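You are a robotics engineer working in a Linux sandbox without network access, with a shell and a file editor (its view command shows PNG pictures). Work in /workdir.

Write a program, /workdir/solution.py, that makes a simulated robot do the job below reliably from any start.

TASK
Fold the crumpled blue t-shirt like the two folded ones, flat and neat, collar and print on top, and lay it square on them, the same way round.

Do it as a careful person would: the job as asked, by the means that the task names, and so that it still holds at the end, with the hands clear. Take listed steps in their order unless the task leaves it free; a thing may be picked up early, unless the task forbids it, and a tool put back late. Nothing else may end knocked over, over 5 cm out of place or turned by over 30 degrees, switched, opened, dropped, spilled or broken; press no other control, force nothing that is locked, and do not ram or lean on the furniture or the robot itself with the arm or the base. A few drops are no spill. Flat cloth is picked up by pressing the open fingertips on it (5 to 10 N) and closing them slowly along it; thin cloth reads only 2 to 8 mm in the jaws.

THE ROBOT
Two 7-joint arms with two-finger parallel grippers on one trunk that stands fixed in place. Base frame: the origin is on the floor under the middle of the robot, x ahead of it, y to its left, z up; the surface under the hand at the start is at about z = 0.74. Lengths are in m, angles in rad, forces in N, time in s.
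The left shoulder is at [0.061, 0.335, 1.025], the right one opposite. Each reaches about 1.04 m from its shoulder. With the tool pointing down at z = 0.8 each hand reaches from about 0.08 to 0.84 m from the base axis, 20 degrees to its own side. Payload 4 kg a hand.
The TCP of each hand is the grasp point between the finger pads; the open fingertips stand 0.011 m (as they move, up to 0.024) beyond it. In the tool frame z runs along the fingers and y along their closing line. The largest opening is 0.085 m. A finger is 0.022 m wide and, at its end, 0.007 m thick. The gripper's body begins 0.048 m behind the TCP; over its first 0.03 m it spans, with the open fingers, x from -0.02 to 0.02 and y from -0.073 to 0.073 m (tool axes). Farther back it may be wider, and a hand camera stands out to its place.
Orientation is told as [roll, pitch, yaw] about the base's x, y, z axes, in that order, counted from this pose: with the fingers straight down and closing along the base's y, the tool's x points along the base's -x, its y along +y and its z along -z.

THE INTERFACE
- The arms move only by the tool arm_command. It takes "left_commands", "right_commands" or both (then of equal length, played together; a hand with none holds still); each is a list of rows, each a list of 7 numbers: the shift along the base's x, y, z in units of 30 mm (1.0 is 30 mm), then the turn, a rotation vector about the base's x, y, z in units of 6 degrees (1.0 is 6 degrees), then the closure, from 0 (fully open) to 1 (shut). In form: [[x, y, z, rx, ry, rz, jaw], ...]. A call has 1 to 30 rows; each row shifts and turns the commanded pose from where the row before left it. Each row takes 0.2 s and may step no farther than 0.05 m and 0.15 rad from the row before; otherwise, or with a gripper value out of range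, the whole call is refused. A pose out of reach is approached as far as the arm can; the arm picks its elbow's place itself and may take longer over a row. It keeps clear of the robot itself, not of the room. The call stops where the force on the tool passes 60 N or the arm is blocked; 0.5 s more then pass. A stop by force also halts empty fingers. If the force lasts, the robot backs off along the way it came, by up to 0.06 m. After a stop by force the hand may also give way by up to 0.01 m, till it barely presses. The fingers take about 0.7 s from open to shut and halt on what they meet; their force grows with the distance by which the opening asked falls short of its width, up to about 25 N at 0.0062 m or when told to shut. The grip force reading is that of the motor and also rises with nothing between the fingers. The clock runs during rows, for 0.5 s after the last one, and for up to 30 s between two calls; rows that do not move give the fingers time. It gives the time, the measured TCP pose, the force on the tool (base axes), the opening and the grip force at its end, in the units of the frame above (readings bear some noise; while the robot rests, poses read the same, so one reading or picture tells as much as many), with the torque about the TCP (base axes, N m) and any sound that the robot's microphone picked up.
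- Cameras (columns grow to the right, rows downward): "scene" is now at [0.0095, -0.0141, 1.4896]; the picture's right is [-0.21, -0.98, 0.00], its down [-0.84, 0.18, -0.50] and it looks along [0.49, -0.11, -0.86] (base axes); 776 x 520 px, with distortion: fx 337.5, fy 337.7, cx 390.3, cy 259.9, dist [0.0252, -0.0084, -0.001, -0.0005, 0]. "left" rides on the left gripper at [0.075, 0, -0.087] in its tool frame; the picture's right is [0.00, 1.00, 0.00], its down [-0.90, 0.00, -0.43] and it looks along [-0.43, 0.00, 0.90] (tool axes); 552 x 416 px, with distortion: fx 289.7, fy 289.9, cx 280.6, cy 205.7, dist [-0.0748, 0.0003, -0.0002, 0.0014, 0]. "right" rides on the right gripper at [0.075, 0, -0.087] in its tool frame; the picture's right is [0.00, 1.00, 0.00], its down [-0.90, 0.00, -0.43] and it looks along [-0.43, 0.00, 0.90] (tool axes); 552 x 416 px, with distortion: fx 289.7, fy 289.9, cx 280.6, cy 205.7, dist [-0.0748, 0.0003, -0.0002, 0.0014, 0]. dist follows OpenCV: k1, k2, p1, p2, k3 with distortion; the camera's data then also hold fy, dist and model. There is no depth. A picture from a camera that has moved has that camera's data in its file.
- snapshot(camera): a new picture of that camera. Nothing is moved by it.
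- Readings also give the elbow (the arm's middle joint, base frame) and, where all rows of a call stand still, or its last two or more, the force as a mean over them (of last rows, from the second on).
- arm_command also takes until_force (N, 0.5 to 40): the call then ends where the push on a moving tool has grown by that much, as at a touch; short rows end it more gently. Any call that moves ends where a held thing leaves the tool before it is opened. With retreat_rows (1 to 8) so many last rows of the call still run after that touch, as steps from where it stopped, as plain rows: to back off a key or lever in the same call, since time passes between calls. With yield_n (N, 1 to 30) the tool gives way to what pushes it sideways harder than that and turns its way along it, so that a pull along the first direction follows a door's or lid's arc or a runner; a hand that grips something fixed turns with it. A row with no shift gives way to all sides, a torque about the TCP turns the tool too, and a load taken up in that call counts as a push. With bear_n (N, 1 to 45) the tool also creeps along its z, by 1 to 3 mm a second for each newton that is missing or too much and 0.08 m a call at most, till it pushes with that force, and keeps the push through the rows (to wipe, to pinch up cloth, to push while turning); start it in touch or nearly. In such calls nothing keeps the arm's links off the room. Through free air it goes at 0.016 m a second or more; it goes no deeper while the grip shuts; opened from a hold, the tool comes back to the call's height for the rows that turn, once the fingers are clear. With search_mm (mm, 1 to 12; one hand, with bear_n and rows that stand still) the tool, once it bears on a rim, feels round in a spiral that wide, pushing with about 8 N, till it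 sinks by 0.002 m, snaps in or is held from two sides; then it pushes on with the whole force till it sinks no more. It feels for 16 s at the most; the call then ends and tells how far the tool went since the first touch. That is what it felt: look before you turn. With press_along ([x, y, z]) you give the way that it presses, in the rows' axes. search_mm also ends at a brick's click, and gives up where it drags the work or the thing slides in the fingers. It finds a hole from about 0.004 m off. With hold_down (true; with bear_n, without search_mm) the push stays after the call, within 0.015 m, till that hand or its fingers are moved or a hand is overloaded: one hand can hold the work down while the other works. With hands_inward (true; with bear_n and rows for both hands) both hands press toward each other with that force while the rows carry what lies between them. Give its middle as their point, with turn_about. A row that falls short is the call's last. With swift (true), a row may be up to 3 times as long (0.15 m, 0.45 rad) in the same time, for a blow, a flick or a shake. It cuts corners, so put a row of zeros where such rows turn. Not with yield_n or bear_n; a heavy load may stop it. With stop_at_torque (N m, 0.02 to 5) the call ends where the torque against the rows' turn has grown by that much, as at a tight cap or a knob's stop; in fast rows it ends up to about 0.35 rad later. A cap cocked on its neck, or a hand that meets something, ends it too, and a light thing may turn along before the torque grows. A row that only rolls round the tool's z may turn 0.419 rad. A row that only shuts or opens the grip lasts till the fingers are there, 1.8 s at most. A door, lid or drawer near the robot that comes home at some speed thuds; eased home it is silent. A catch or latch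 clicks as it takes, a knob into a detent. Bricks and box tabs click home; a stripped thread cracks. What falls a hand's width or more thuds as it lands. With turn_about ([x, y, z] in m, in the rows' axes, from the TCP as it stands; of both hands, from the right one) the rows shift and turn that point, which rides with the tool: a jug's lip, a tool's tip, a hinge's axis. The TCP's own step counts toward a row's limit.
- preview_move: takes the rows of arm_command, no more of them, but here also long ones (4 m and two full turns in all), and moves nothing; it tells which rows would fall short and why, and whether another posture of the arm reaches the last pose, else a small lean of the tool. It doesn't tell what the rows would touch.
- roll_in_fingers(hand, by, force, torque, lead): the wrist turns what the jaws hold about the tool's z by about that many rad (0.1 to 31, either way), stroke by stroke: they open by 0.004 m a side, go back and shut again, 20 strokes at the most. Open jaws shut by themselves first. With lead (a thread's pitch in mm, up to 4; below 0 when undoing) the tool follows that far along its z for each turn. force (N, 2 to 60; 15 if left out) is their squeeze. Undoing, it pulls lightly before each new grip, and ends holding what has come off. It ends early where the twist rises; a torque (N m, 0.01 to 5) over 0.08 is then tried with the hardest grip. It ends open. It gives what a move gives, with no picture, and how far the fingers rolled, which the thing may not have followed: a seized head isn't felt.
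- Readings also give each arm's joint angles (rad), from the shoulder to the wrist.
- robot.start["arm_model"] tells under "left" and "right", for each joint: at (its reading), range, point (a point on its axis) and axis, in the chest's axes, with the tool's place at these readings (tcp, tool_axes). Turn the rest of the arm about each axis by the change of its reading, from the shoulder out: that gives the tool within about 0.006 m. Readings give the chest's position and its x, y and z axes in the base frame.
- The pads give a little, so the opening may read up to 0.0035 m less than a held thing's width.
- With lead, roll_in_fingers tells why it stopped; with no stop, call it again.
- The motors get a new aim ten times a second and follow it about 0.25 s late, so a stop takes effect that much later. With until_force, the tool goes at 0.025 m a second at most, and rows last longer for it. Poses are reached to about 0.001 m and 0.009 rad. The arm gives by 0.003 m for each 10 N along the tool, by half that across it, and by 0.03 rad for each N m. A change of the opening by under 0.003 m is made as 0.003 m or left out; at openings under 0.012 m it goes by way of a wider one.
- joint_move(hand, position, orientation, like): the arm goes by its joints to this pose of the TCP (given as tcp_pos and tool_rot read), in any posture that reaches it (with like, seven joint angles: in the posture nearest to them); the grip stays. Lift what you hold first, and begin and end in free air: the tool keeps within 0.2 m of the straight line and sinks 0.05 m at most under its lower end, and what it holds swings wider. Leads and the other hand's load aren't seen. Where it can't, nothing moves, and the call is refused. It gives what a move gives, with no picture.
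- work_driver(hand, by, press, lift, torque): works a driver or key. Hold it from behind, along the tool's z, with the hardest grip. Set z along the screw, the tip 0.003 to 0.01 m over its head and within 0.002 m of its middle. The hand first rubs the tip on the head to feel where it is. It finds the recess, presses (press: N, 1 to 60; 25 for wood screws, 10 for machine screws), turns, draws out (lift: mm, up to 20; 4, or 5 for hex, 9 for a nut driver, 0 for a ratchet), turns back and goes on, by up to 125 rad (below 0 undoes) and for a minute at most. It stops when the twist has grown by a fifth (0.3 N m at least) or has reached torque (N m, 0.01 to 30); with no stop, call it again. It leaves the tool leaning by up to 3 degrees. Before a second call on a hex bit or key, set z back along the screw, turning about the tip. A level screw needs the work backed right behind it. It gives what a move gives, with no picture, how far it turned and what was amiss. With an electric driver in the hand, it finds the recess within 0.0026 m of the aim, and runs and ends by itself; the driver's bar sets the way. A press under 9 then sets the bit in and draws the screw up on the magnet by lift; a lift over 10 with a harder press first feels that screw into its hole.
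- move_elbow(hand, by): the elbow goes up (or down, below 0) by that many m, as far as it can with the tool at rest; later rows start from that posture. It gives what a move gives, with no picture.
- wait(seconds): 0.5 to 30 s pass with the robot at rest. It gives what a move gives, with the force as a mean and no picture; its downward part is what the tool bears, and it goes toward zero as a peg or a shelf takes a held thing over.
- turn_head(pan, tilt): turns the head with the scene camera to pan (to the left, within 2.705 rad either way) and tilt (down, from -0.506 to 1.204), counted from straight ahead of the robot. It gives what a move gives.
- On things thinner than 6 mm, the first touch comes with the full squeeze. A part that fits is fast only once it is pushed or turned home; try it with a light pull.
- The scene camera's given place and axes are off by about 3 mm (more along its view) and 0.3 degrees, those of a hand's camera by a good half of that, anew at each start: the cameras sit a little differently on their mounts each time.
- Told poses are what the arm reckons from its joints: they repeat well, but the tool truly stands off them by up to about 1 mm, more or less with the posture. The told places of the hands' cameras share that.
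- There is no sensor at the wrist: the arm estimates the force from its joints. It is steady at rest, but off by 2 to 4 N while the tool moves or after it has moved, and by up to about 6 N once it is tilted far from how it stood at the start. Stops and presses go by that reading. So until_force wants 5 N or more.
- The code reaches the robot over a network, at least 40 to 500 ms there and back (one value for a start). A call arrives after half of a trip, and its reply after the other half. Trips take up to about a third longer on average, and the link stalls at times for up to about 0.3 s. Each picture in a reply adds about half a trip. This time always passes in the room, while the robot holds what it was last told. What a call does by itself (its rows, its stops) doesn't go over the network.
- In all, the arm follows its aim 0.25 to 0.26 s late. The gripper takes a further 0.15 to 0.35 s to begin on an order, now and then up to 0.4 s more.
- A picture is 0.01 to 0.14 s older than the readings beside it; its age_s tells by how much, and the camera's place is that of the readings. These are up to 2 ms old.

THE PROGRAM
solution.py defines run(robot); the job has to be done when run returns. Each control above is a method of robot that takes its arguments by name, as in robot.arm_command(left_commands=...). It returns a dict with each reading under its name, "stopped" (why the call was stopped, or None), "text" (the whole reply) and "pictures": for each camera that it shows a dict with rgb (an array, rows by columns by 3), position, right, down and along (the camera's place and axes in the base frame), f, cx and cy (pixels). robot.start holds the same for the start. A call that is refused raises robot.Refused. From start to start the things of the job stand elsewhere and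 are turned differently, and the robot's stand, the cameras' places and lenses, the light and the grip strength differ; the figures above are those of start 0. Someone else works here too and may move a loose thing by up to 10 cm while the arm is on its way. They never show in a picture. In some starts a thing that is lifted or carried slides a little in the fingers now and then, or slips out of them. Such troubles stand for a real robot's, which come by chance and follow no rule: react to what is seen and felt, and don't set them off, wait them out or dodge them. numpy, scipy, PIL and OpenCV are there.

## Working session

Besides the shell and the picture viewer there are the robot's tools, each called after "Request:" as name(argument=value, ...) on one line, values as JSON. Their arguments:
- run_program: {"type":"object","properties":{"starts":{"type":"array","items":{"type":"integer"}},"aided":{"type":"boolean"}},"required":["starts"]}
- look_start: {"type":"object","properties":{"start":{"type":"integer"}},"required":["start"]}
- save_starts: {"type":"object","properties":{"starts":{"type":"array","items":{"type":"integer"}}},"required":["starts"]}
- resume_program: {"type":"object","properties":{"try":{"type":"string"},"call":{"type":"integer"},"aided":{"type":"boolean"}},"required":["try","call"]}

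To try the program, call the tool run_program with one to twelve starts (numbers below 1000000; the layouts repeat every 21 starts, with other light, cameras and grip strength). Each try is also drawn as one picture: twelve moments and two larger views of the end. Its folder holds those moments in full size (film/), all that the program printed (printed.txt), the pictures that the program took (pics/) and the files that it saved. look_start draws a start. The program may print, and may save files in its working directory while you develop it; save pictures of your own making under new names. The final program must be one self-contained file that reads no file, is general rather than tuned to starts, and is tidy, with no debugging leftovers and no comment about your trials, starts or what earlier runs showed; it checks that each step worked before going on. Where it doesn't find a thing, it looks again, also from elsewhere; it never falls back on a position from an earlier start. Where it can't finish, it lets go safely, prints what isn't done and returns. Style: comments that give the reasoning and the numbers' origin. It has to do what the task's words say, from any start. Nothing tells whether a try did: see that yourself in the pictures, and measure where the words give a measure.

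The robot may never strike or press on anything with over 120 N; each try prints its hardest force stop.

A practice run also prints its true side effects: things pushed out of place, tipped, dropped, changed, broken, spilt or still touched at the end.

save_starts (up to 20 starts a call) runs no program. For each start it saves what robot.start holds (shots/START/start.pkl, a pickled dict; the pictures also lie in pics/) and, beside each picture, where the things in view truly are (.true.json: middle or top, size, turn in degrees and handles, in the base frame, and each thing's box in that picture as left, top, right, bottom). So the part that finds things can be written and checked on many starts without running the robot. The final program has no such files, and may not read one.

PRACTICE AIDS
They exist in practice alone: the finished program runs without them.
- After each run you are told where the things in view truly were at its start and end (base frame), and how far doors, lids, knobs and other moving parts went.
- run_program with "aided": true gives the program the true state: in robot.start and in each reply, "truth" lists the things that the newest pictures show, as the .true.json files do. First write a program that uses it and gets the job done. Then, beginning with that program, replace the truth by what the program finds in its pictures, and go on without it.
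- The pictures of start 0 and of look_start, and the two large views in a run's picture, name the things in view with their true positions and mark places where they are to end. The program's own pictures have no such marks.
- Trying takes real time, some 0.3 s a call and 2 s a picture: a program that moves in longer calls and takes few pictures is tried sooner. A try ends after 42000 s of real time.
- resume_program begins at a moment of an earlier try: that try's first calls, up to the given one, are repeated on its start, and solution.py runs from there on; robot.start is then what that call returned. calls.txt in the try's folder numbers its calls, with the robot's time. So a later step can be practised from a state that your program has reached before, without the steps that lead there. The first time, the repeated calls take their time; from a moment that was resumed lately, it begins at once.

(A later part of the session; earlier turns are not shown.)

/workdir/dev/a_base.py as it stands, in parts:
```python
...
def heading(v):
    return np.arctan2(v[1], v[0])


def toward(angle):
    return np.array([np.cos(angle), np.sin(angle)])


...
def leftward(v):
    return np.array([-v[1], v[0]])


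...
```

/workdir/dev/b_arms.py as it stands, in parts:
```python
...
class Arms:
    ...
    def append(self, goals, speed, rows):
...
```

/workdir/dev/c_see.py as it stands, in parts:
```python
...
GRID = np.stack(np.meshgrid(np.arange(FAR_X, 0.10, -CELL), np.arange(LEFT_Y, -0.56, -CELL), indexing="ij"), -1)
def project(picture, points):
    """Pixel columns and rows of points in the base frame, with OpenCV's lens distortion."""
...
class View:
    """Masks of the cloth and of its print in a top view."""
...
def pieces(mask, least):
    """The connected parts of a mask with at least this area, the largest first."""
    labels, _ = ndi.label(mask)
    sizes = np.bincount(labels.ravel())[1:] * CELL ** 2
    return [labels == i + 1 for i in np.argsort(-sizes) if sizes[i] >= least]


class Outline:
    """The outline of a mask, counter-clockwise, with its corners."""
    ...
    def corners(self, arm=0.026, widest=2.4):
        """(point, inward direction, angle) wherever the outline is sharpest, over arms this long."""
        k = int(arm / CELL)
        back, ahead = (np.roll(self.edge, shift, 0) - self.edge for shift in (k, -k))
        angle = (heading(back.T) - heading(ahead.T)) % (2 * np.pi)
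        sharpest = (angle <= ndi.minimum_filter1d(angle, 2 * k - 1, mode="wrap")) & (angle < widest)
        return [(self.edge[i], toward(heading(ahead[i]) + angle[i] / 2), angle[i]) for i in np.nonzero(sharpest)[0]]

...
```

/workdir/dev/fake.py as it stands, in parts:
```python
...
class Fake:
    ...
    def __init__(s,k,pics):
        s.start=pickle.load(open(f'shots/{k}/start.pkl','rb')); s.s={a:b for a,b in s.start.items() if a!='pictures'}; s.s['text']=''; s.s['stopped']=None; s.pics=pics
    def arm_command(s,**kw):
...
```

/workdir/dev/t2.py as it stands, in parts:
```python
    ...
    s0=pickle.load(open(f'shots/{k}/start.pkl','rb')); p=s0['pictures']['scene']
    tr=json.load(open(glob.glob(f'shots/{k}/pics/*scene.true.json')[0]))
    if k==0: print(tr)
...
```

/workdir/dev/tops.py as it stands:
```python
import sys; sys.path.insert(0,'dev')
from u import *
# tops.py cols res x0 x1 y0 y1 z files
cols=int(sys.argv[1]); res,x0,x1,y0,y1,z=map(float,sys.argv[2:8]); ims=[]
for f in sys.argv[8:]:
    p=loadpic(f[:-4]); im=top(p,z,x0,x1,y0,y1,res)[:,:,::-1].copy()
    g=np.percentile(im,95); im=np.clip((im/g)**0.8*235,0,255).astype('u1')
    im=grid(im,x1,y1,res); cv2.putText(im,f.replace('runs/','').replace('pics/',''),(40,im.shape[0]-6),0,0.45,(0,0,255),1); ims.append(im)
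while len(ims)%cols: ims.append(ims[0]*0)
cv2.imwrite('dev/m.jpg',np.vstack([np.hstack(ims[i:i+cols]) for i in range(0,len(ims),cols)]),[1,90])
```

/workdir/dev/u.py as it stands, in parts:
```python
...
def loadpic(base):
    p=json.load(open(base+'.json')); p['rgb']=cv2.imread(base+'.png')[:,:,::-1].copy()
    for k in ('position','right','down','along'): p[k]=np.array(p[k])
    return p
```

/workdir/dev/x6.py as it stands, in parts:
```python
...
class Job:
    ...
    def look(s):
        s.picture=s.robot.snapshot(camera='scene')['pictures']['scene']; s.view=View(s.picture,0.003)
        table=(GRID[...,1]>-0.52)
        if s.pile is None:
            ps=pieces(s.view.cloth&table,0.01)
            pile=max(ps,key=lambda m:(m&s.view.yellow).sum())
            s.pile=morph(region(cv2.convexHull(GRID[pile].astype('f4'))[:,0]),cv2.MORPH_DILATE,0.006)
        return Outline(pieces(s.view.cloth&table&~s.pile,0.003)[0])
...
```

```bash
cd /workdir; ls runs/006_start*/pics/*.png | grep -v 000_ | tr '\n' ' '; python3 dev/tops.py 5 0.002 0.3 1.05 -0.56 0.2 0.743 $(ls runs/006_start1/pics/*.png runs/006_start4/pics/*.png| grep -v 000_); grep -h -A2 -E 'pinch|spread' runs/006_start5/printed.txt | head -50 | cut -c1-150; grep -h span runs/006_*/printed.txt
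```

```text
runs/006_start1/pics/006_scene.png runs/006_start1/pics/010_scene.png runs/006_start1/pics/017_scene.png runs/006_start1/pics/019_scene.png runs/006_start1/pics/023_scene.png runs/006_start1/pics/025_scene.png runs/006_start1/pics/028_scene.png runs/006_start1/pics/030_right.png runs/006_start2/pics/006_scene.png runs/006_start2/pics/010_scene.png runs/006_start2/pics/017_scene.png runs/006_start2/pics/024_scene.png runs/006_start2/pics/031_scene.png runs/006_start4/pics/006_scene.png runs/006_start4/pics/010_scene.png runs/006_start4/pics/016_scene.png runs/006_start4/pics/023_scene.png runs/006_start4/pics/025_scene.png runs/006_start4/pics/029_scene.png runs/006_start4/pics/031_scene.png runs/006_start4/pics/034_scene.png runs/006_start4/pics/036_right.png runs/006_start5/pics/006_scene.png runs/006_start5/pics/010_scene.png runs/006_start5/pics/017_scene.png runs/006_start5/pics/024_scene.png runs/006_start5/pics/031_scene.png #5 [100s t=21.6] arm_command pinch<go 15 
     r [0.735 0.011 0.747] az 0.11 lean 0.25 F [0.9, -2.3, 5.6] o 0.0032 6.3 elb [ 0.42 -0.18  1.18]
#6 [182s t=26.2] arm_command go 16 
--
#8 [233s t=30.1] arm_command pinch<go 13 
     l [ 0.642 -0.023  0.743] az -0.19 lean 0.06 F [-0.1, -0.7, 7.9] o 0.0029 3.8 elb [0.38 0.13 1.21]
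#9 [263s t=32.7] arm_command spread<go 6 
     l [0.547 0.021 1.119] az -0.22 lean 0.11 F [0.1, -0.4, -0.1] o 0.0029 2.6 elb [0.25 0.19 1.37]
     r [ 0.547 -0.421  1.119] az 0.06 lean 0.06 F [-1.2, -0.7, -0.8] o 0.0025 4.3 elb [ 0.21 -0.41  1.41]
#10 [300s t=35.9] arm_command spread<go 11 stopped in row 11 (left hand): the force on the tool changed by as much as was asked; the commanded pose no
     l [0.545 0.065 1.119] az -0.26 lean 0.06 F [0.1, -3.3, -0.7] o 0.0036 4.4 elb [0.26 0.22 1.38]
     r [ 0.547 -0.464  1.119] az -0.03 lean 0.00 F [-0.2, 2.4, -1.4] o 0.0029 5.5 elb [ 0.24 -0.42  1.39]
--
#13 [390s t=43.2] arm_command pinch<go 16 
     l [ 0.715 -0.117  0.744] az -0.36 lean 0.37 F [-1.4, -0.8, 3.6] o 0.0 21.0 elb [0.36 0.09 1.18]
#14 [420s t=45.7] arm_command spread<go 8 
     l [ 0.547 -0.003  1.191] az -0.25 lean 0.31 F [0.4, 1.2, -0.4] o 0.0 21.3 elb [0.22 0.19 1.39]
     r [ 0.545 -0.396  1.192] az -0.00 lean 0.19 F [1.2, -1.4, -1.2] o 0.0025 3.6 elb [ 0.18 -0.38  1.42]
#15 [461s t=50.4] arm_command spread<go 16 
     l [0.548 0.072 1.189] az -0.25 lean 0.24 F [-0.5, 0.8, 0.4] o 0.0 21.4 elb [0.21 0.23 1.41]
     r [ 0.545 -0.471  1.192] az -0.03 lean 0.19 F [1.3, 0.2, -0.2] o 0.0025 3.5 elb [ 0.19 -0.41  1.42]
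--
#18 [561s t=59.4] arm_command pinch<go 17 
     r [ 0.516 -0.426  0.745] az 0.05 lean 0.19 F [0.4, -2.6, 4.3] o 0.0047 18.2 elb [ 0.31 -0.44  1.35]
#19 [613s t=62.4] arm_command spread<go 8 
     l [0.548 0.111 1.189] az -0.19 lean 0.25 F [1.1, 0.3, -0.7] o 0.0 21.6 elb [0.2  0.25 1.41]
     r [ 0.545 -0.511  1.192] az 0.02 lean 0.19 F [1.1, -0.3, -0.3] o 0.0044 27.8 elb [ 0.2  -0.43  1.41]
#20 [660s t=65.7] arm_command spread<go 9 
     l [0.548 0.072 1.19 ] az -0.25 lean 0.25 F [-1.0, 0.5, -0.3] o 0.0 20.9 elb [0.21 0.23 1.4 ]
     r [ 0.545 -0.472  1.192] az -0.03 lean 0.19 F [1.1, -1.6, -1.5] o 0.0044 27.8 elb [ 0.19 -0.41  1.42]
--
#23 [800s t=72.9] arm_command pinch<go 15 
     r [ 0.966 -0.504  0.758] az 0.06 lean 0.80 F [0.6, 3.3, 7.8] o 0.0 21.6 elb [ 0.44 -0.5   1.11]
#24 [841s t=75.7] arm_command spread<go 9 
     l [0.547 0.092 1.19 ] az -0.22 lean 0.25 F [0.2, 0.3, 0.4] o 0.0 21.3 elb [0.2  0.24 1.41]
     r [ 0.545 -0.491  1.192] az -0.07 lean 0.25 F [0.4, 0.0, -0.8] o 0.0 22.1 elb [ 0.17 -0.42  1.42]
#25 [845s t=77.3] arm_command spread<go 5 
     l [0.547 0.072 1.19 ] az -0.25 lean 0.24 F [-1.2, 1.2, 0.0] o 0.0 20.7 elb [0.21 0.23 1.4 ]
     r [ 0.545 -0.472  1.192] az -0.03 lean 0.19 F [1.2, -1.4, -1.0] o 0.0 21.7 elb [ 0.19 -0.42  1.42]
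span 0.43835535111481455 -> 0.5032345900260718
span 0.41248355657765595 -> 0.4876693299601237
span 0.4004915907352859 -> 0.4732793851274239
span 0.44795782857570005 -> 0.54
span 0.4341452384804901 -> 0.54
span 0.45094420295789733 -> 0.49042597079988215
span 0.3917551434349529 -> 0.44250586017146787
span 0.4425575812343935 -> 0.5283953177879779
span 0.38985221719714114 -> 0.54
span 0.6177915814343209 -> 0.54
span 0.579957369833711 -> 0.54
```

View /workdir/dev/m.jpg

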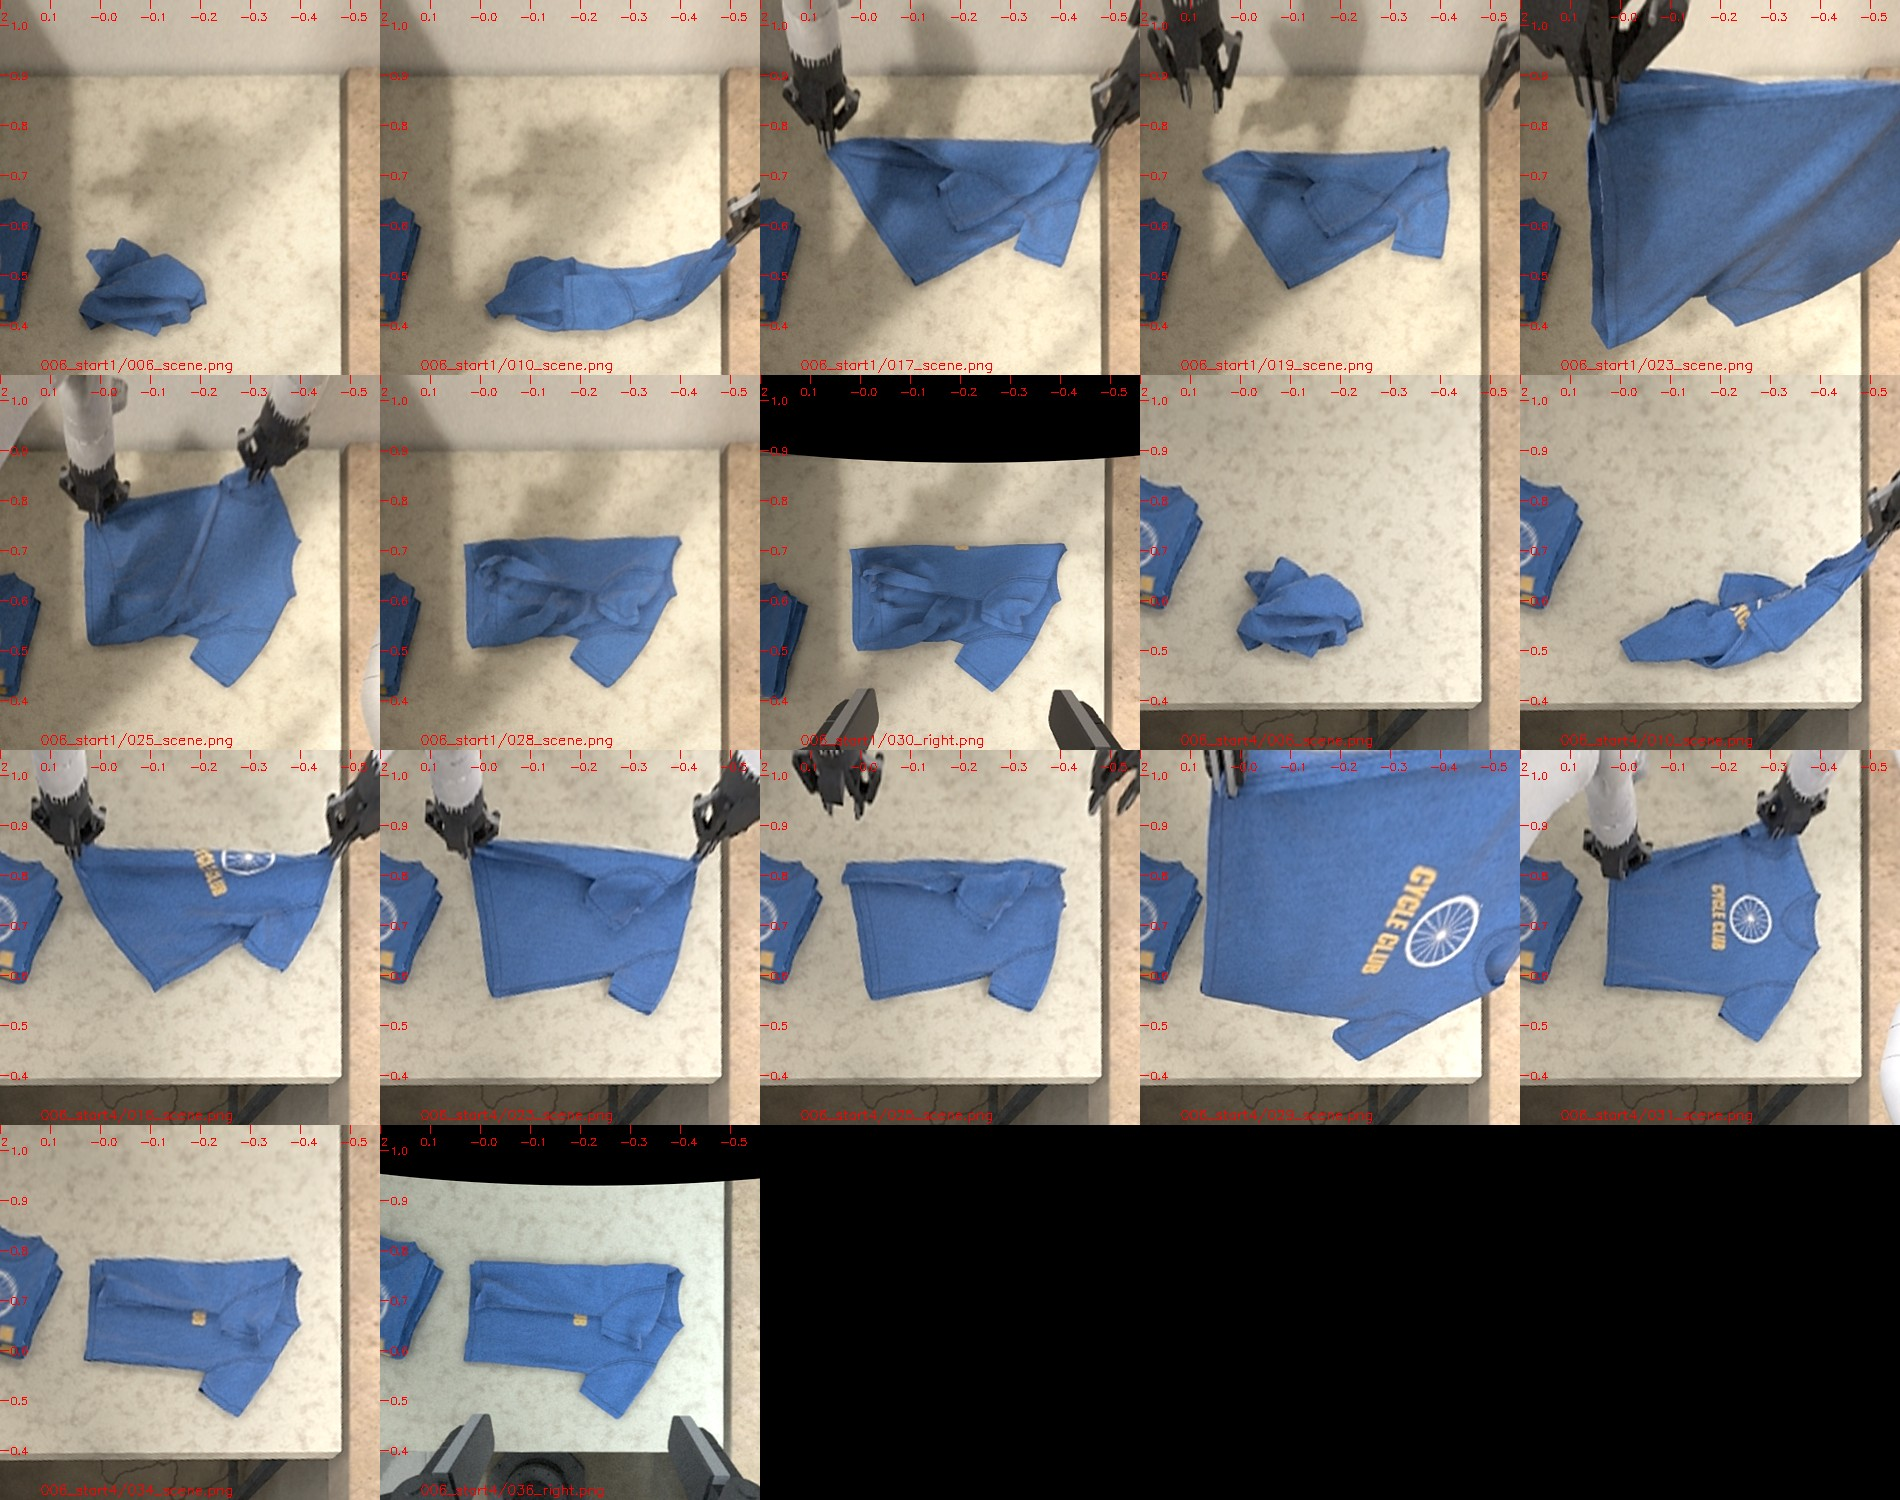

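```bash
cd /workdir; python3 dev/tops.py 5 0.002 0.3 1.05 -0.56 0.2 0.743 $(ls runs/006_start2/pics/*.png runs/006_start5/pics/*.png| grep -v 000_); cat runs/004_start0/printed.txt | cut -c1-220 | head -60; ls runs/004_start0 runs/006_start1; grep -h -A1 'pinch' runs/006_*/printed.txt | grep ' F ' | cut -c1-110
```

```text
#1 [20s t=6.2] jm right 
     l [0.4497 0.0962 1.0098] err [0. 0. 0.] F [-0.1, -0.2, 0.2] o 0.085 0.1 elb [0.22 0.3  1.41] q [ 0.2  0.4 -0.5  1.4  0.2  1.3  2.4]
     r [ 0.3597 -0.4804  1.05  ] err [0. 0. 0.] F [2.6, 1.2, 2.4] o 0.085 0.0 elb [ 0.03 -0.32  1.44] q [-0.4 -0.1  0.1  1.9 -0.1  1.2  0.6]
#2 [40s t=15.2] jm left 
     l [0.3601 0.2398 1.0497] err [0. 0. 0.] F [-1.2, 0.4, 0.4] o 0.085 0.1 elb [0.   0.34 1.44] q [ 0.  -0.1 -0.3  1.9  0.   1.2 -0.3]
     r [ 0.3599 -0.4804  1.0499] err [ 0.  0. -0.] F [-0.4, 2.5, 0.7] o 0.085 0.0 elb [ 0.03 -0.32  1.44] q [-0.4 -0.1  0.1  1.9 -0.1  1.2  0.6]
[] 17.4
#3 snap scene 46s
[] 19.8
#4 snap scene 52s
[] 22.7
#5 snap scene 59s
[] 25.1
#6 snap scene 66s
#7 [71s t=28.4] go  rows=5 
     l [0.3601 0.24   1.0498] err [0. 0. 0.] F [-1.2, -0.4, 0.4] o 0.085 0.0 elb [0.   0.34 1.44] q [ 0.  -0.1 -0.3  1.9  0.   1.2 -0.3]
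     r [ 0.6203 -0.4198  0.7613] err [0. 0. 1.] F [0.1, -0.5, 1.9] o 0.0406 0.0 elb [ 0.38 -0.38  1.29] q [-0.1  0.9  0.1  1.4 -0.1  0.9  0.2]
still 1.8 0.0406 0.0 [0.5, -0.1, 2.5] [0.6205, -0.4189, 0.784] None
down 1.3 0.0406 0.0 [1.3, 0.9, 2.7] [0.6209, -0.4193, 0.7621] None
still 1.0 0.0406 0.0 [1.0, 1.1, 3.0] [0.6206, -0.4193, 0.7619] None
shut1 1.6 0.0 17.7 [4.1, 1.7, 5.2] [0.6211, -0.4191, 0.7635] None
still 1.3 0.0 18.3 [4.0, 1.8, 5.2] [0.6211, -0.4191, 0.7635] None
open 1.6 0.0402 0.1 [1.3, 1.0, 0.9] [0.6202, -0.4198, 0.7621] None
shut 0.0005 2.8 0.0 19.8 [1.5, 1.8, 3.6] [0.6204, -0.4193, 0.7633] None
still 1.1 0.0 21.1 [1.3, 1.7, 3.8] [0.6205, -0.4193, 0.7633] None
open 1.4 0.0402 0.2 [1.4, 0.8, 0.5] [0.6205, -0.4191, 0.762] None
shut 0.001 1.6 0.0 20.6 [1.9, 0.0, 1.8] [0.6206, -0.4192, 0.7633] None
still 1.1 0.0 20.2 [2.1, 0.0, 2.1] [0.6206, -0.4192, 0.7633] None
open 1.8 0.0402 0.2 [2.3, 1.8, -0.6] [0.6205, -0.419, 0.7622] None
shut 0.002 1.6 0.0 19.7 [0.3, 0.3, 1.1] [0.6207, -0.4191, 0.7634] None
still 1.0 0.0 19.8 [0.4, 0.3, 1.7] [0.6207, -0.4191, 0.7634] None
open 1.8 0.0402 0.0 [2.5, 2.8, 2.5] [0.6203, -0.4195, 0.7618] None
shut2 2.0 0.0 20.2 [-0.6, 1.7, 5.1] [0.6208, -0.4198, 0.7634] None
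still 1.1 0.0 20.1 [-0.6, 1.8, 5.1] [0.6208, -0.4198, 0.7634] None
open 1.6 0.0402 0.0 [1.3, -1.0, 2.3] [0.6205, -0.4198, 0.7617] None
up 1.0 0.0402 0.0 [2.4, 0.5, 0.0] [0.62, -0.4194, 0.7821] None
#8 [141s t=58.2] go  rows=2 
     l [0.36   0.2402 1.0498] err [-0.  0.  0.] F [-0.9, 0.0, 0.7] o 0.085 0.0 elb [0.   0.34 1.44] q [ 0.  -0.1 -0.3  1.9  0.   1.2 -0.3]
     r [ 0.5002 -0.3007  0.9001] err [ 0. -1.  0.] F [4.9, 0.0, 1.1] o 0.0402 0.0 elb [ 0.24 -0.32  1.41] q [ 0.1  0.4  0.1  1.7 -0.   1.   0. ]
#9 [146s t=60.5] go  rows=3 
     l [0.3599 0.2399 1.0499] err [-0.  0.  0.] F [-0.1, 0.2, 0.2] o 0.085 0.1 elb [0.   0.34 1.44] q [ 0.  -0.1 -0.3  1.9  0.   1.2 -0.3]
     r [ 0.5012 -0.0019  0.8998] err [ 1. -2. -0.] F [-0.3, -0.6, 1.8] o 0.0402 0.0 elb [ 0.29 -0.19  1.35] q [ 0.6  0.7 -0.1  1.3  0.1  1.2 -0. ]
#10 [153s t=63.1] go  rows=4 
     l [0.3598 0.24   1.0498] err [-0.  0.  0.] F [0.6, 0.4, -0.1] o 0.085 0.0 elb [0.   0.34 1.44] q [ 0.  -0.1 -0.3  1.9  0.   1.2 -0.3]
     r [ 0.7494 -0.1958  1.1985] err [-1.  4. -1.] F [1.1, 1.9, 1.5] o 0.0402 0.1 elb [ 0.27 -0.3   1.39] q [ 0.2  0.5 -0.   0.8  0.   1.2  0. ]
#11 [159s t=66.0] go  rows=4 
     l [0.3597 0.24   1.0498] err [-0.  0.  0.] F [0.2, 0.3, -0.4] o 0.085 0.0 elb [0.   0.34 1.44] q [ 0.  -0.1 -0.3  1.9  0.   1.2 -0.3]
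     r [ 0.3618 -0.4818  1.0524] err [ 2. -2.  2.] F [1.1, 1.0, 0.1] o 0.0402 0.0 elb [ 0.04 -0.33  1.44] q [-0.2 -0.1  0.3  1.8  0.   1.2 -0. ]
#12 [164s t=67.8] go  rows=3 
     l [ 0.4997 -0.      0.8998] err [-0. -0. -0.] F [0.7, -0.1, 0.2] o 0.085 0.0 elb [0.31 0.23 1.34] q [ 0.4  0.7 -0.4  1.3  0.3  1.2 -0.2]
     r [ 0.3616 -0.4819  1.0524] err [ 2. -2.  2.] F [0.7, 1.9, 1.9] o 0.0402 0.0 elb [ 0.03 -0.33  1.44] q [-0.2 -0.1  0.3  1.8  0.   1.2 -0. ]
#13 [168s t=69.3] go  rows=3 
     l [ 0.4998 -0.2992  0.9   ] err [-0.  1.  0.] F [0.6, 0.5, 0.0] o 0.085 0.1 elb [0.3  0.07 1.25] q [ 0.8  1.  -0.4  0.7  0.4  1.1 -0.2]
     r [ 0.3616 -0.4819  1.0523] err [ 2. -2.  2.] F [0.3, 2.2, 0.7] o 0.0402 0.0 elb [ 0.03 -0.33  1.44] q [-0.2 -0.1  0.3  1.8  0.   1.2 -0. ]
#14 [171s t=71.0] go  rows=3 
     l [ 0.4996 -0.0986  1.2494] err [-0.  1. -1.] F [2.5, 0.9, -1.1] o 0.085 0.1 elb [0.15 0.3  1.44] q [ 0.4  0.2 -0.5  1.2  0.2  1.  -0.1]
     r [ 0.3618 -0.4816  1.0521] err [ 2. -2.  2.] F [-1.3, 3.1, 2.8] o 0.0402 0.2 elb [ 0.04 -0.33  1.44] q [-0.2 -0.1  0.3  1.8  0.   1.2 -0. ]
#15 [176s t=72.9] go  rows=4 
     l [ 0.7996 -0.0515  0.8532] err [-0. -2.  3.] F [0.6, 0.3, 1.6] o 0.085 0.0 elb [0.41 0.19 1.22] q [ 0.4  1.1 -0.3  0.7  0.3  0.9 -0.1]
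     r [ 0.3618 -0.4817  1.0522] err [ 2. -2.  2.] F [0.9, 0.9, 0.1] o 0.0402 0.0 elb [ 0.04 -0.33  1.45] q [-0.2 -0.1  0.3  1.8  0.   1.2 -0. ]
runs/004_start0:
calls.txt
film
film.png
pics
printed.txt
solution.py

runs/006_start1:
calls.txt
film
film.png
pics
printed.txt
solution.py
     r [0.538 0.012 0.743] az 0.15 lean 0.06 F [0.8, 0.0, 10.5] o 0.0023 43.7 elb [ 0.37 -0.19  1.27]
     l [ 0.44  -0.028  0.744] az -0.16 lean 0.07 F [0.0, 0.2, 10.7] o 0.0023 6.7 elb [0.27 0.12 1.32]
     l [ 0.488 -0.103  0.742] az -0.32 lean 0.01 F [-0.8, -0.4, 6.8] o 0.0023 7.2 elb [0.31 0.08 1.26]
     r [ 0.657 -0.051  0.742] az 0.09 lean 0.07 F [1.3, -1.5, 7.0] o 0.0028 11.9 elb [ 0.42 -0.23  1.22]
     l [ 0.389 -0.063  0.742] az -0.28 lean 0.07 F [-0.6, -1.4, 7.3] o 0.0028 8.7 elb [0.25 0.1  1.32]
     l [ 0.501 -0.101  0.741] az -0.41 lean 0.01 F [1.8, -1.2, 6.0] o 0.0037 4.3 elb [0.32 0.09 1.25]
     r [ 0.456 -0.335  0.741] az 0.12 lean 0.01 F [0.0, 1.0, 8.2] o 0.004 10.7 elb [ 0.32 -0.37  1.36]
     l [ 0.496 -0.09   0.741] az -0.29 lean 0.00 F [-0.8, 0.1, 7.7] o 0.0 0.8 elb [0.31 0.08 1.26]
     r [ 0.645 -0.026  0.745] az 0.12 lean 0.07 F [-1.0, -1.1, 7.5] o 0.0029 14.4 elb [ 0.41 -0.21  1.22]
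     l [ 0.514 -0.017  0.744] az -0.18 lean 0.07 F [0.2, -0.4, 10.5] o 0.0035 6.8 elb [0.33 0.15 1.29]
     l [ 0.584 -0.114  0.742] az -0.35 lean 0.13 F [-1.1, 0.4, 6.3] o 0.0032 4.4 elb [0.35 0.1  1.22]
     l [ 0.568 -0.033  0.743] az -0.27 lean 0.13 F [-0.2, -0.9, 7.4] o 0.0032 7.6 elb [0.34 0.13 1.27]
     r [0.735 0.011 0.747] az 0.11 lean 0.25 F [0.9, -2.3, 5.6] o 0.0032 6.3 elb [ 0.42 -0.18  1.18]
     l [ 0.642 -0.023  0.743] az -0.19 lean 0.06 F [-0.1, -0.7, 7.9] o 0.0029 3.8 elb [0.38 0.13 1.21]
     l [ 0.715 -0.117  0.744] az -0.36 lean 0.37 F [-1.4, -0.8, 3.6] o 0.0 21.0 elb [0.36 0.09 1.18]
     r [ 0.516 -0.426  0.745] az 0.05 lean 0.19 F [0.4, -2.6, 4.3] o 0.0047 18.2 elb [ 0.31 -0.44  1.35]
     r [ 0.966 -0.504  0.758] az 0.06 lean 0.80 F [0.6, 3.3, 7.8] o 0.0 21.6 elb [ 0.44 -0.5   1.11]
```

View /workdir/dev/m.jpg

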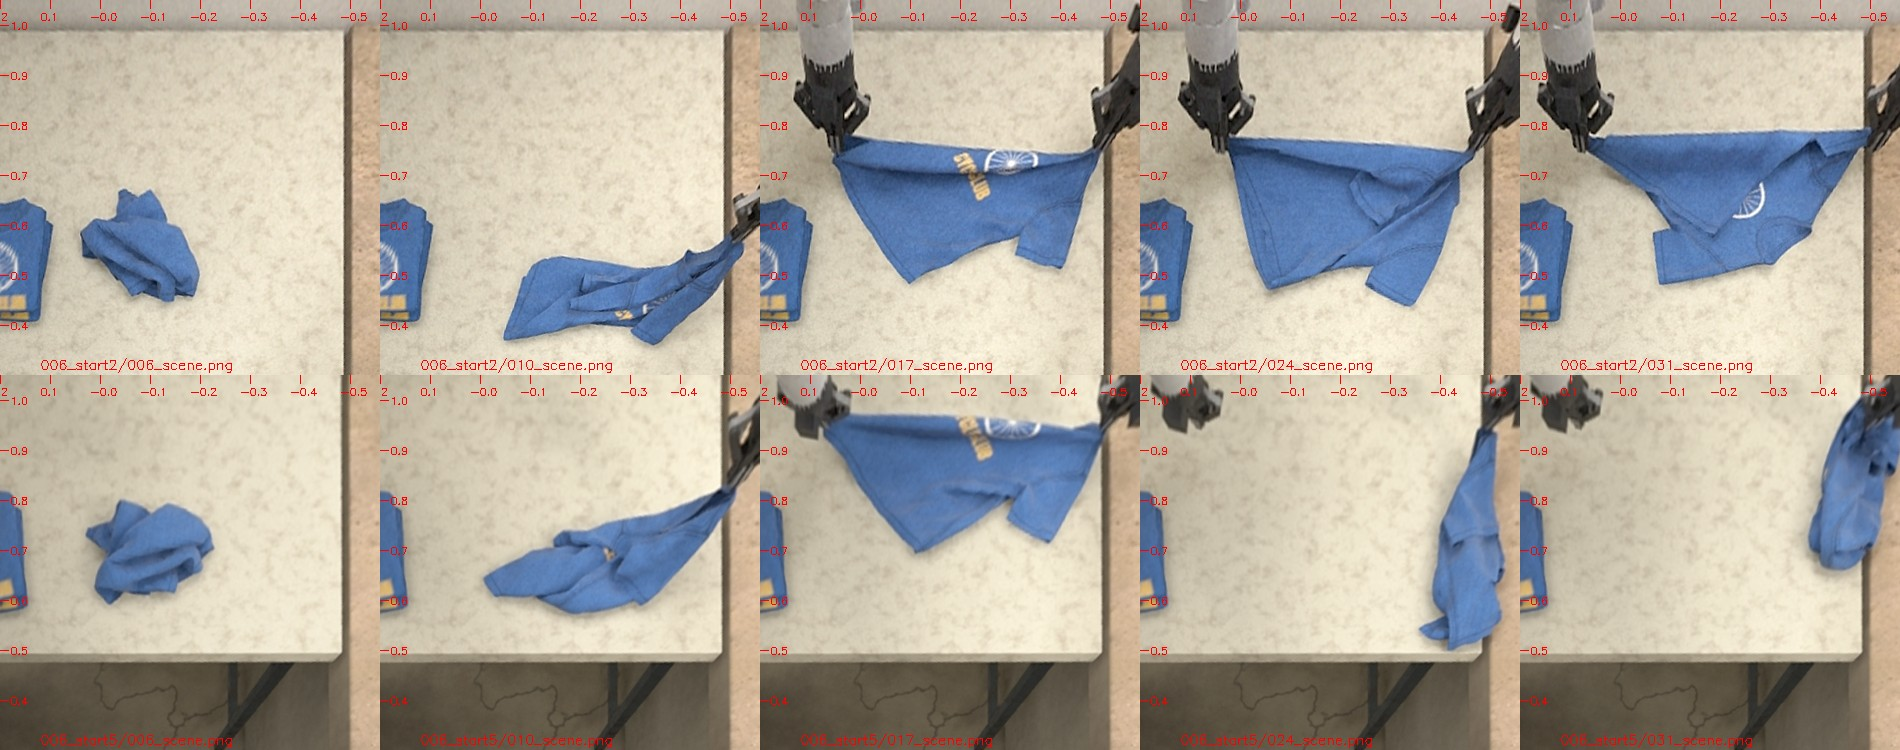

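```bash
cd /workdir; python3 dev/tops.py 2 0.0007 0.42 0.95 -0.46 0.1 0.744 runs/006_start4/pics/031_scene.png runs/006_start4/pics/036_right.png runs/006_start1/pics/025_scene.png runs/006_start1/pics/030_right.png; cat > dev/t4.py <<'E'
import sys,glob,json,time; sys.path.insert(0,'dev')
exec(''.join(open(f'dev/{n}.py').read() for n in ('a_base','b_arms','c_see')))
from u import loadpic
for f in sys.argv[1:]:
    v=View(loadpic(f[:-4]),0.004); m=[m for m in pieces(v.cloth,0.01) if -0.4<GRID[m].mean(0)[1]<0][0]; o=Outline(m)
    print(f,o.area); k=8
    back, ahead = (np.roll(o.edge, shift, 0) - o.edge for shift in (k, -k))
    ang=(heading(back.T) - heading(ahead.T)) % (2 * np.pi)
    for c in o.corners(0.016,2.75): print('  convex',c[0].round(3),round(c[2],2))
    for i in np.nonzero((ang>=ndi.maximum_filter1d(ang,15,mode='wrap'))&(ang>3.6))[0]: print('  concave',o.edge[i].round(3),round(ang[i],2))
E
python3 dev/t4.py runs/006_start4/pics/031_scene.png runs/006_start4/pics/036_right.png runs/006_start1/pics/025_scene.png
```

```text
runs/006_start4/pics/031_scene.png 0.12976
  convex [ 0.846 -0.069] 2.58
  convex [ 0.82  -0.019] 2.44
  convex [0.789 0.025] 2.16
  convex [0.581 0.031] 1.73
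  convex [ 0.521 -0.198] 2.26
  convex [ 0.469 -0.273] 2.02
  convex [ 0.654 -0.395] 2.33
  convex [ 0.757 -0.396] 2.23
  convex [ 0.886 -0.353] 2.06
  convex [ 0.945 -0.316] 0.87
  concave [ 0.921 -0.307] 4.01
  concave [0.801 0.   ] 3.6
  concave [ 0.55  -0.203] 4.56
runs/006_start4/pics/036_right.png 0.095124
  convex [0.764 0.022] 2.29
  convex [0.58 0.03] 1.72
  convex [ 0.519 -0.2  ] 2.29
  convex [ 0.464 -0.275] 1.94
  convex [ 0.65  -0.404] 2.11
  convex [ 0.751 -0.404] 2.09
  concave [ 0.55  -0.205] 4.52
runs/006_start1/pics/025_scene.png 0.13161599999999998
  convex [ 0.846 -0.248] 2.75
  convex [ 0.802 -0.05 ] 2.6
  convex [0.792 0.001] 1.87
  convex [0.752 0.029] 2.42
  convex [0.513 0.016] 2.23
  convex [ 0.483 -0.182] 2.43
  convex [ 0.428 -0.254] 2.13
  convex [ 0.611 -0.388] 2.23
  convex [ 0.715 -0.396] 2.28
  convex [ 0.86  -0.335] 2.24
  convex [ 0.873 -0.296] 1.96
  concave [ 0.832 -0.233] 3.6
  concave [ 0.517 -0.19 ] 4.53
```

View /workdir/dev/m.jpg

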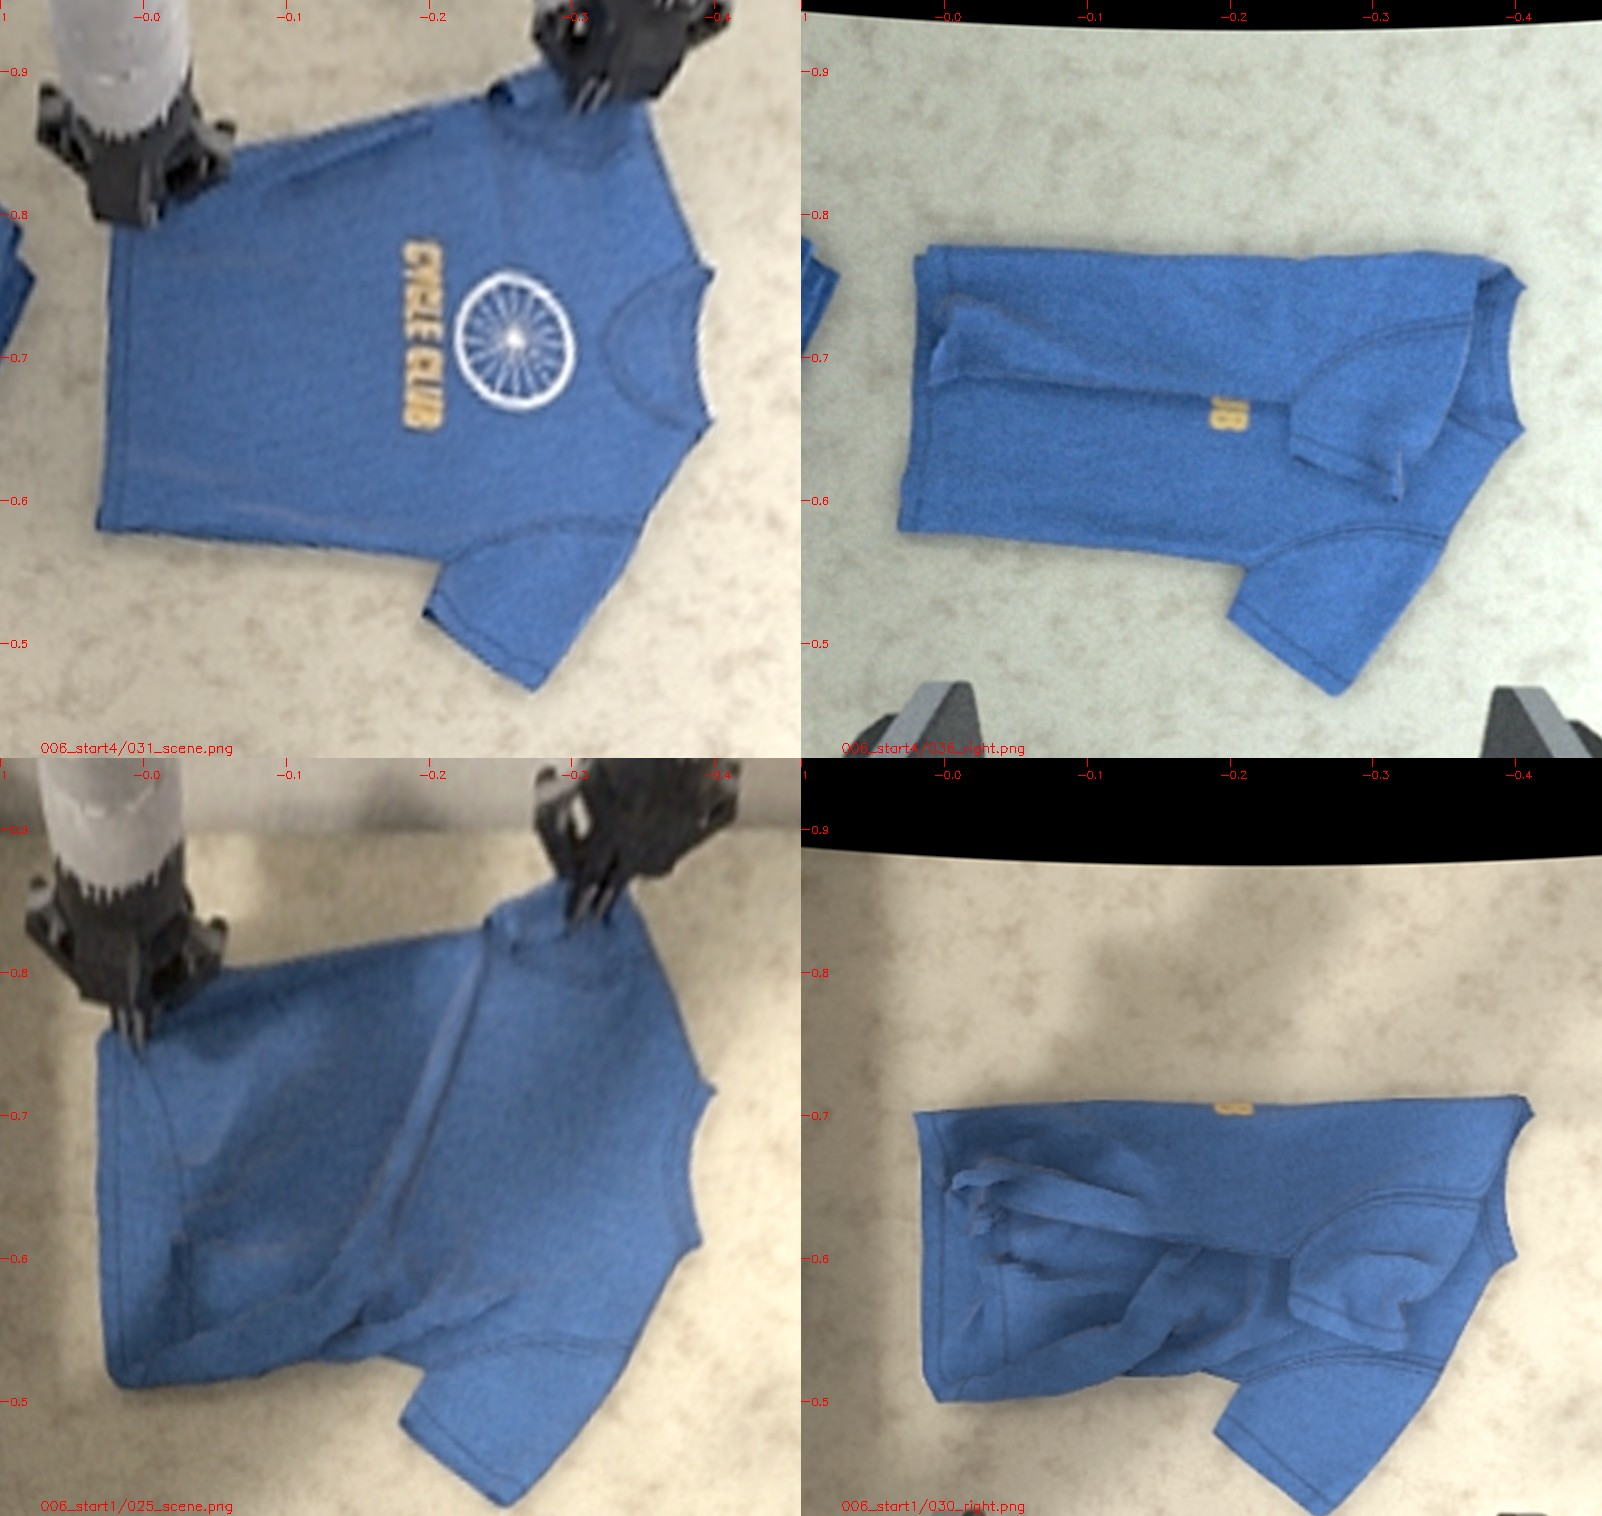

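```bash
cd /workdir; cat > dev/t5.py <<'E'
import sys,glob,json,time,pickle; sys.path.insert(0,'dev')
exec(''.join(open(f'dev/{n}.py').read() for n in ('a_base','b_arms','c_see')))
np.set_printoptions(suppress=True,precision=4)
ims=[]
for k in range(20):
    p=pickle.load(open(f'shots/{k}/start.pkl','rb'))['pictures']['scene']
    tr=[t for t in json.load(open(glob.glob(f'shots/{k}/pics/*scene.true.json')[0]))['things'] if t['name'].startswith('folded')]
    tr.sort(key=lambda t:-t['centre'][2]); c=np.array(tr[0]['centre'][:2]); th=np.radians(tr[0]['yaw']+90)
    u,v=np.meshgrid(np.arange(0.15,-0.15,-0.001),np.arange(0.13,-0.13,-0.001),indexing='ij')
    Q=c+u[...,None]*toward(th)+v[...,None]*leftward(toward(th))
    col,row=project(p,np.dstack([Q,np.full(u.shape,0.781)])); im=cv2.remap(p['rgb'],col.astype('f4'),row.astype('f4'),cv2.INTER_CUBIC)[:,:,::-1].copy()
    im=np.clip((im/np.percentile(im,95))**0.8*235,0,255).astype('u1')
    cv2.rectangle(im,(130-94,150-114),(130+94,150+114),(0,0,255),1); cv2.drawMarker(im,(130,150),(0,0,255),0,10)
    d=np.array(tr[1]['centre'][:2])-c
    cv2.putText(im,f"{k} {d@toward(th)*1000:.0f} {d@leftward(toward(th))*1000:.0f} {tr[1]['yaw']-tr[0]['yaw']}",(3,15),0,0.45,(0,0,0),1); ims.append(im)
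cv2.imwrite('dev/m.jpg',np.vstack([np.hstack(ims[i:i+7]) for i in (0,7,13)]),[1,92])
E
python3 dev/t5.py
```

```text
(no output)
```

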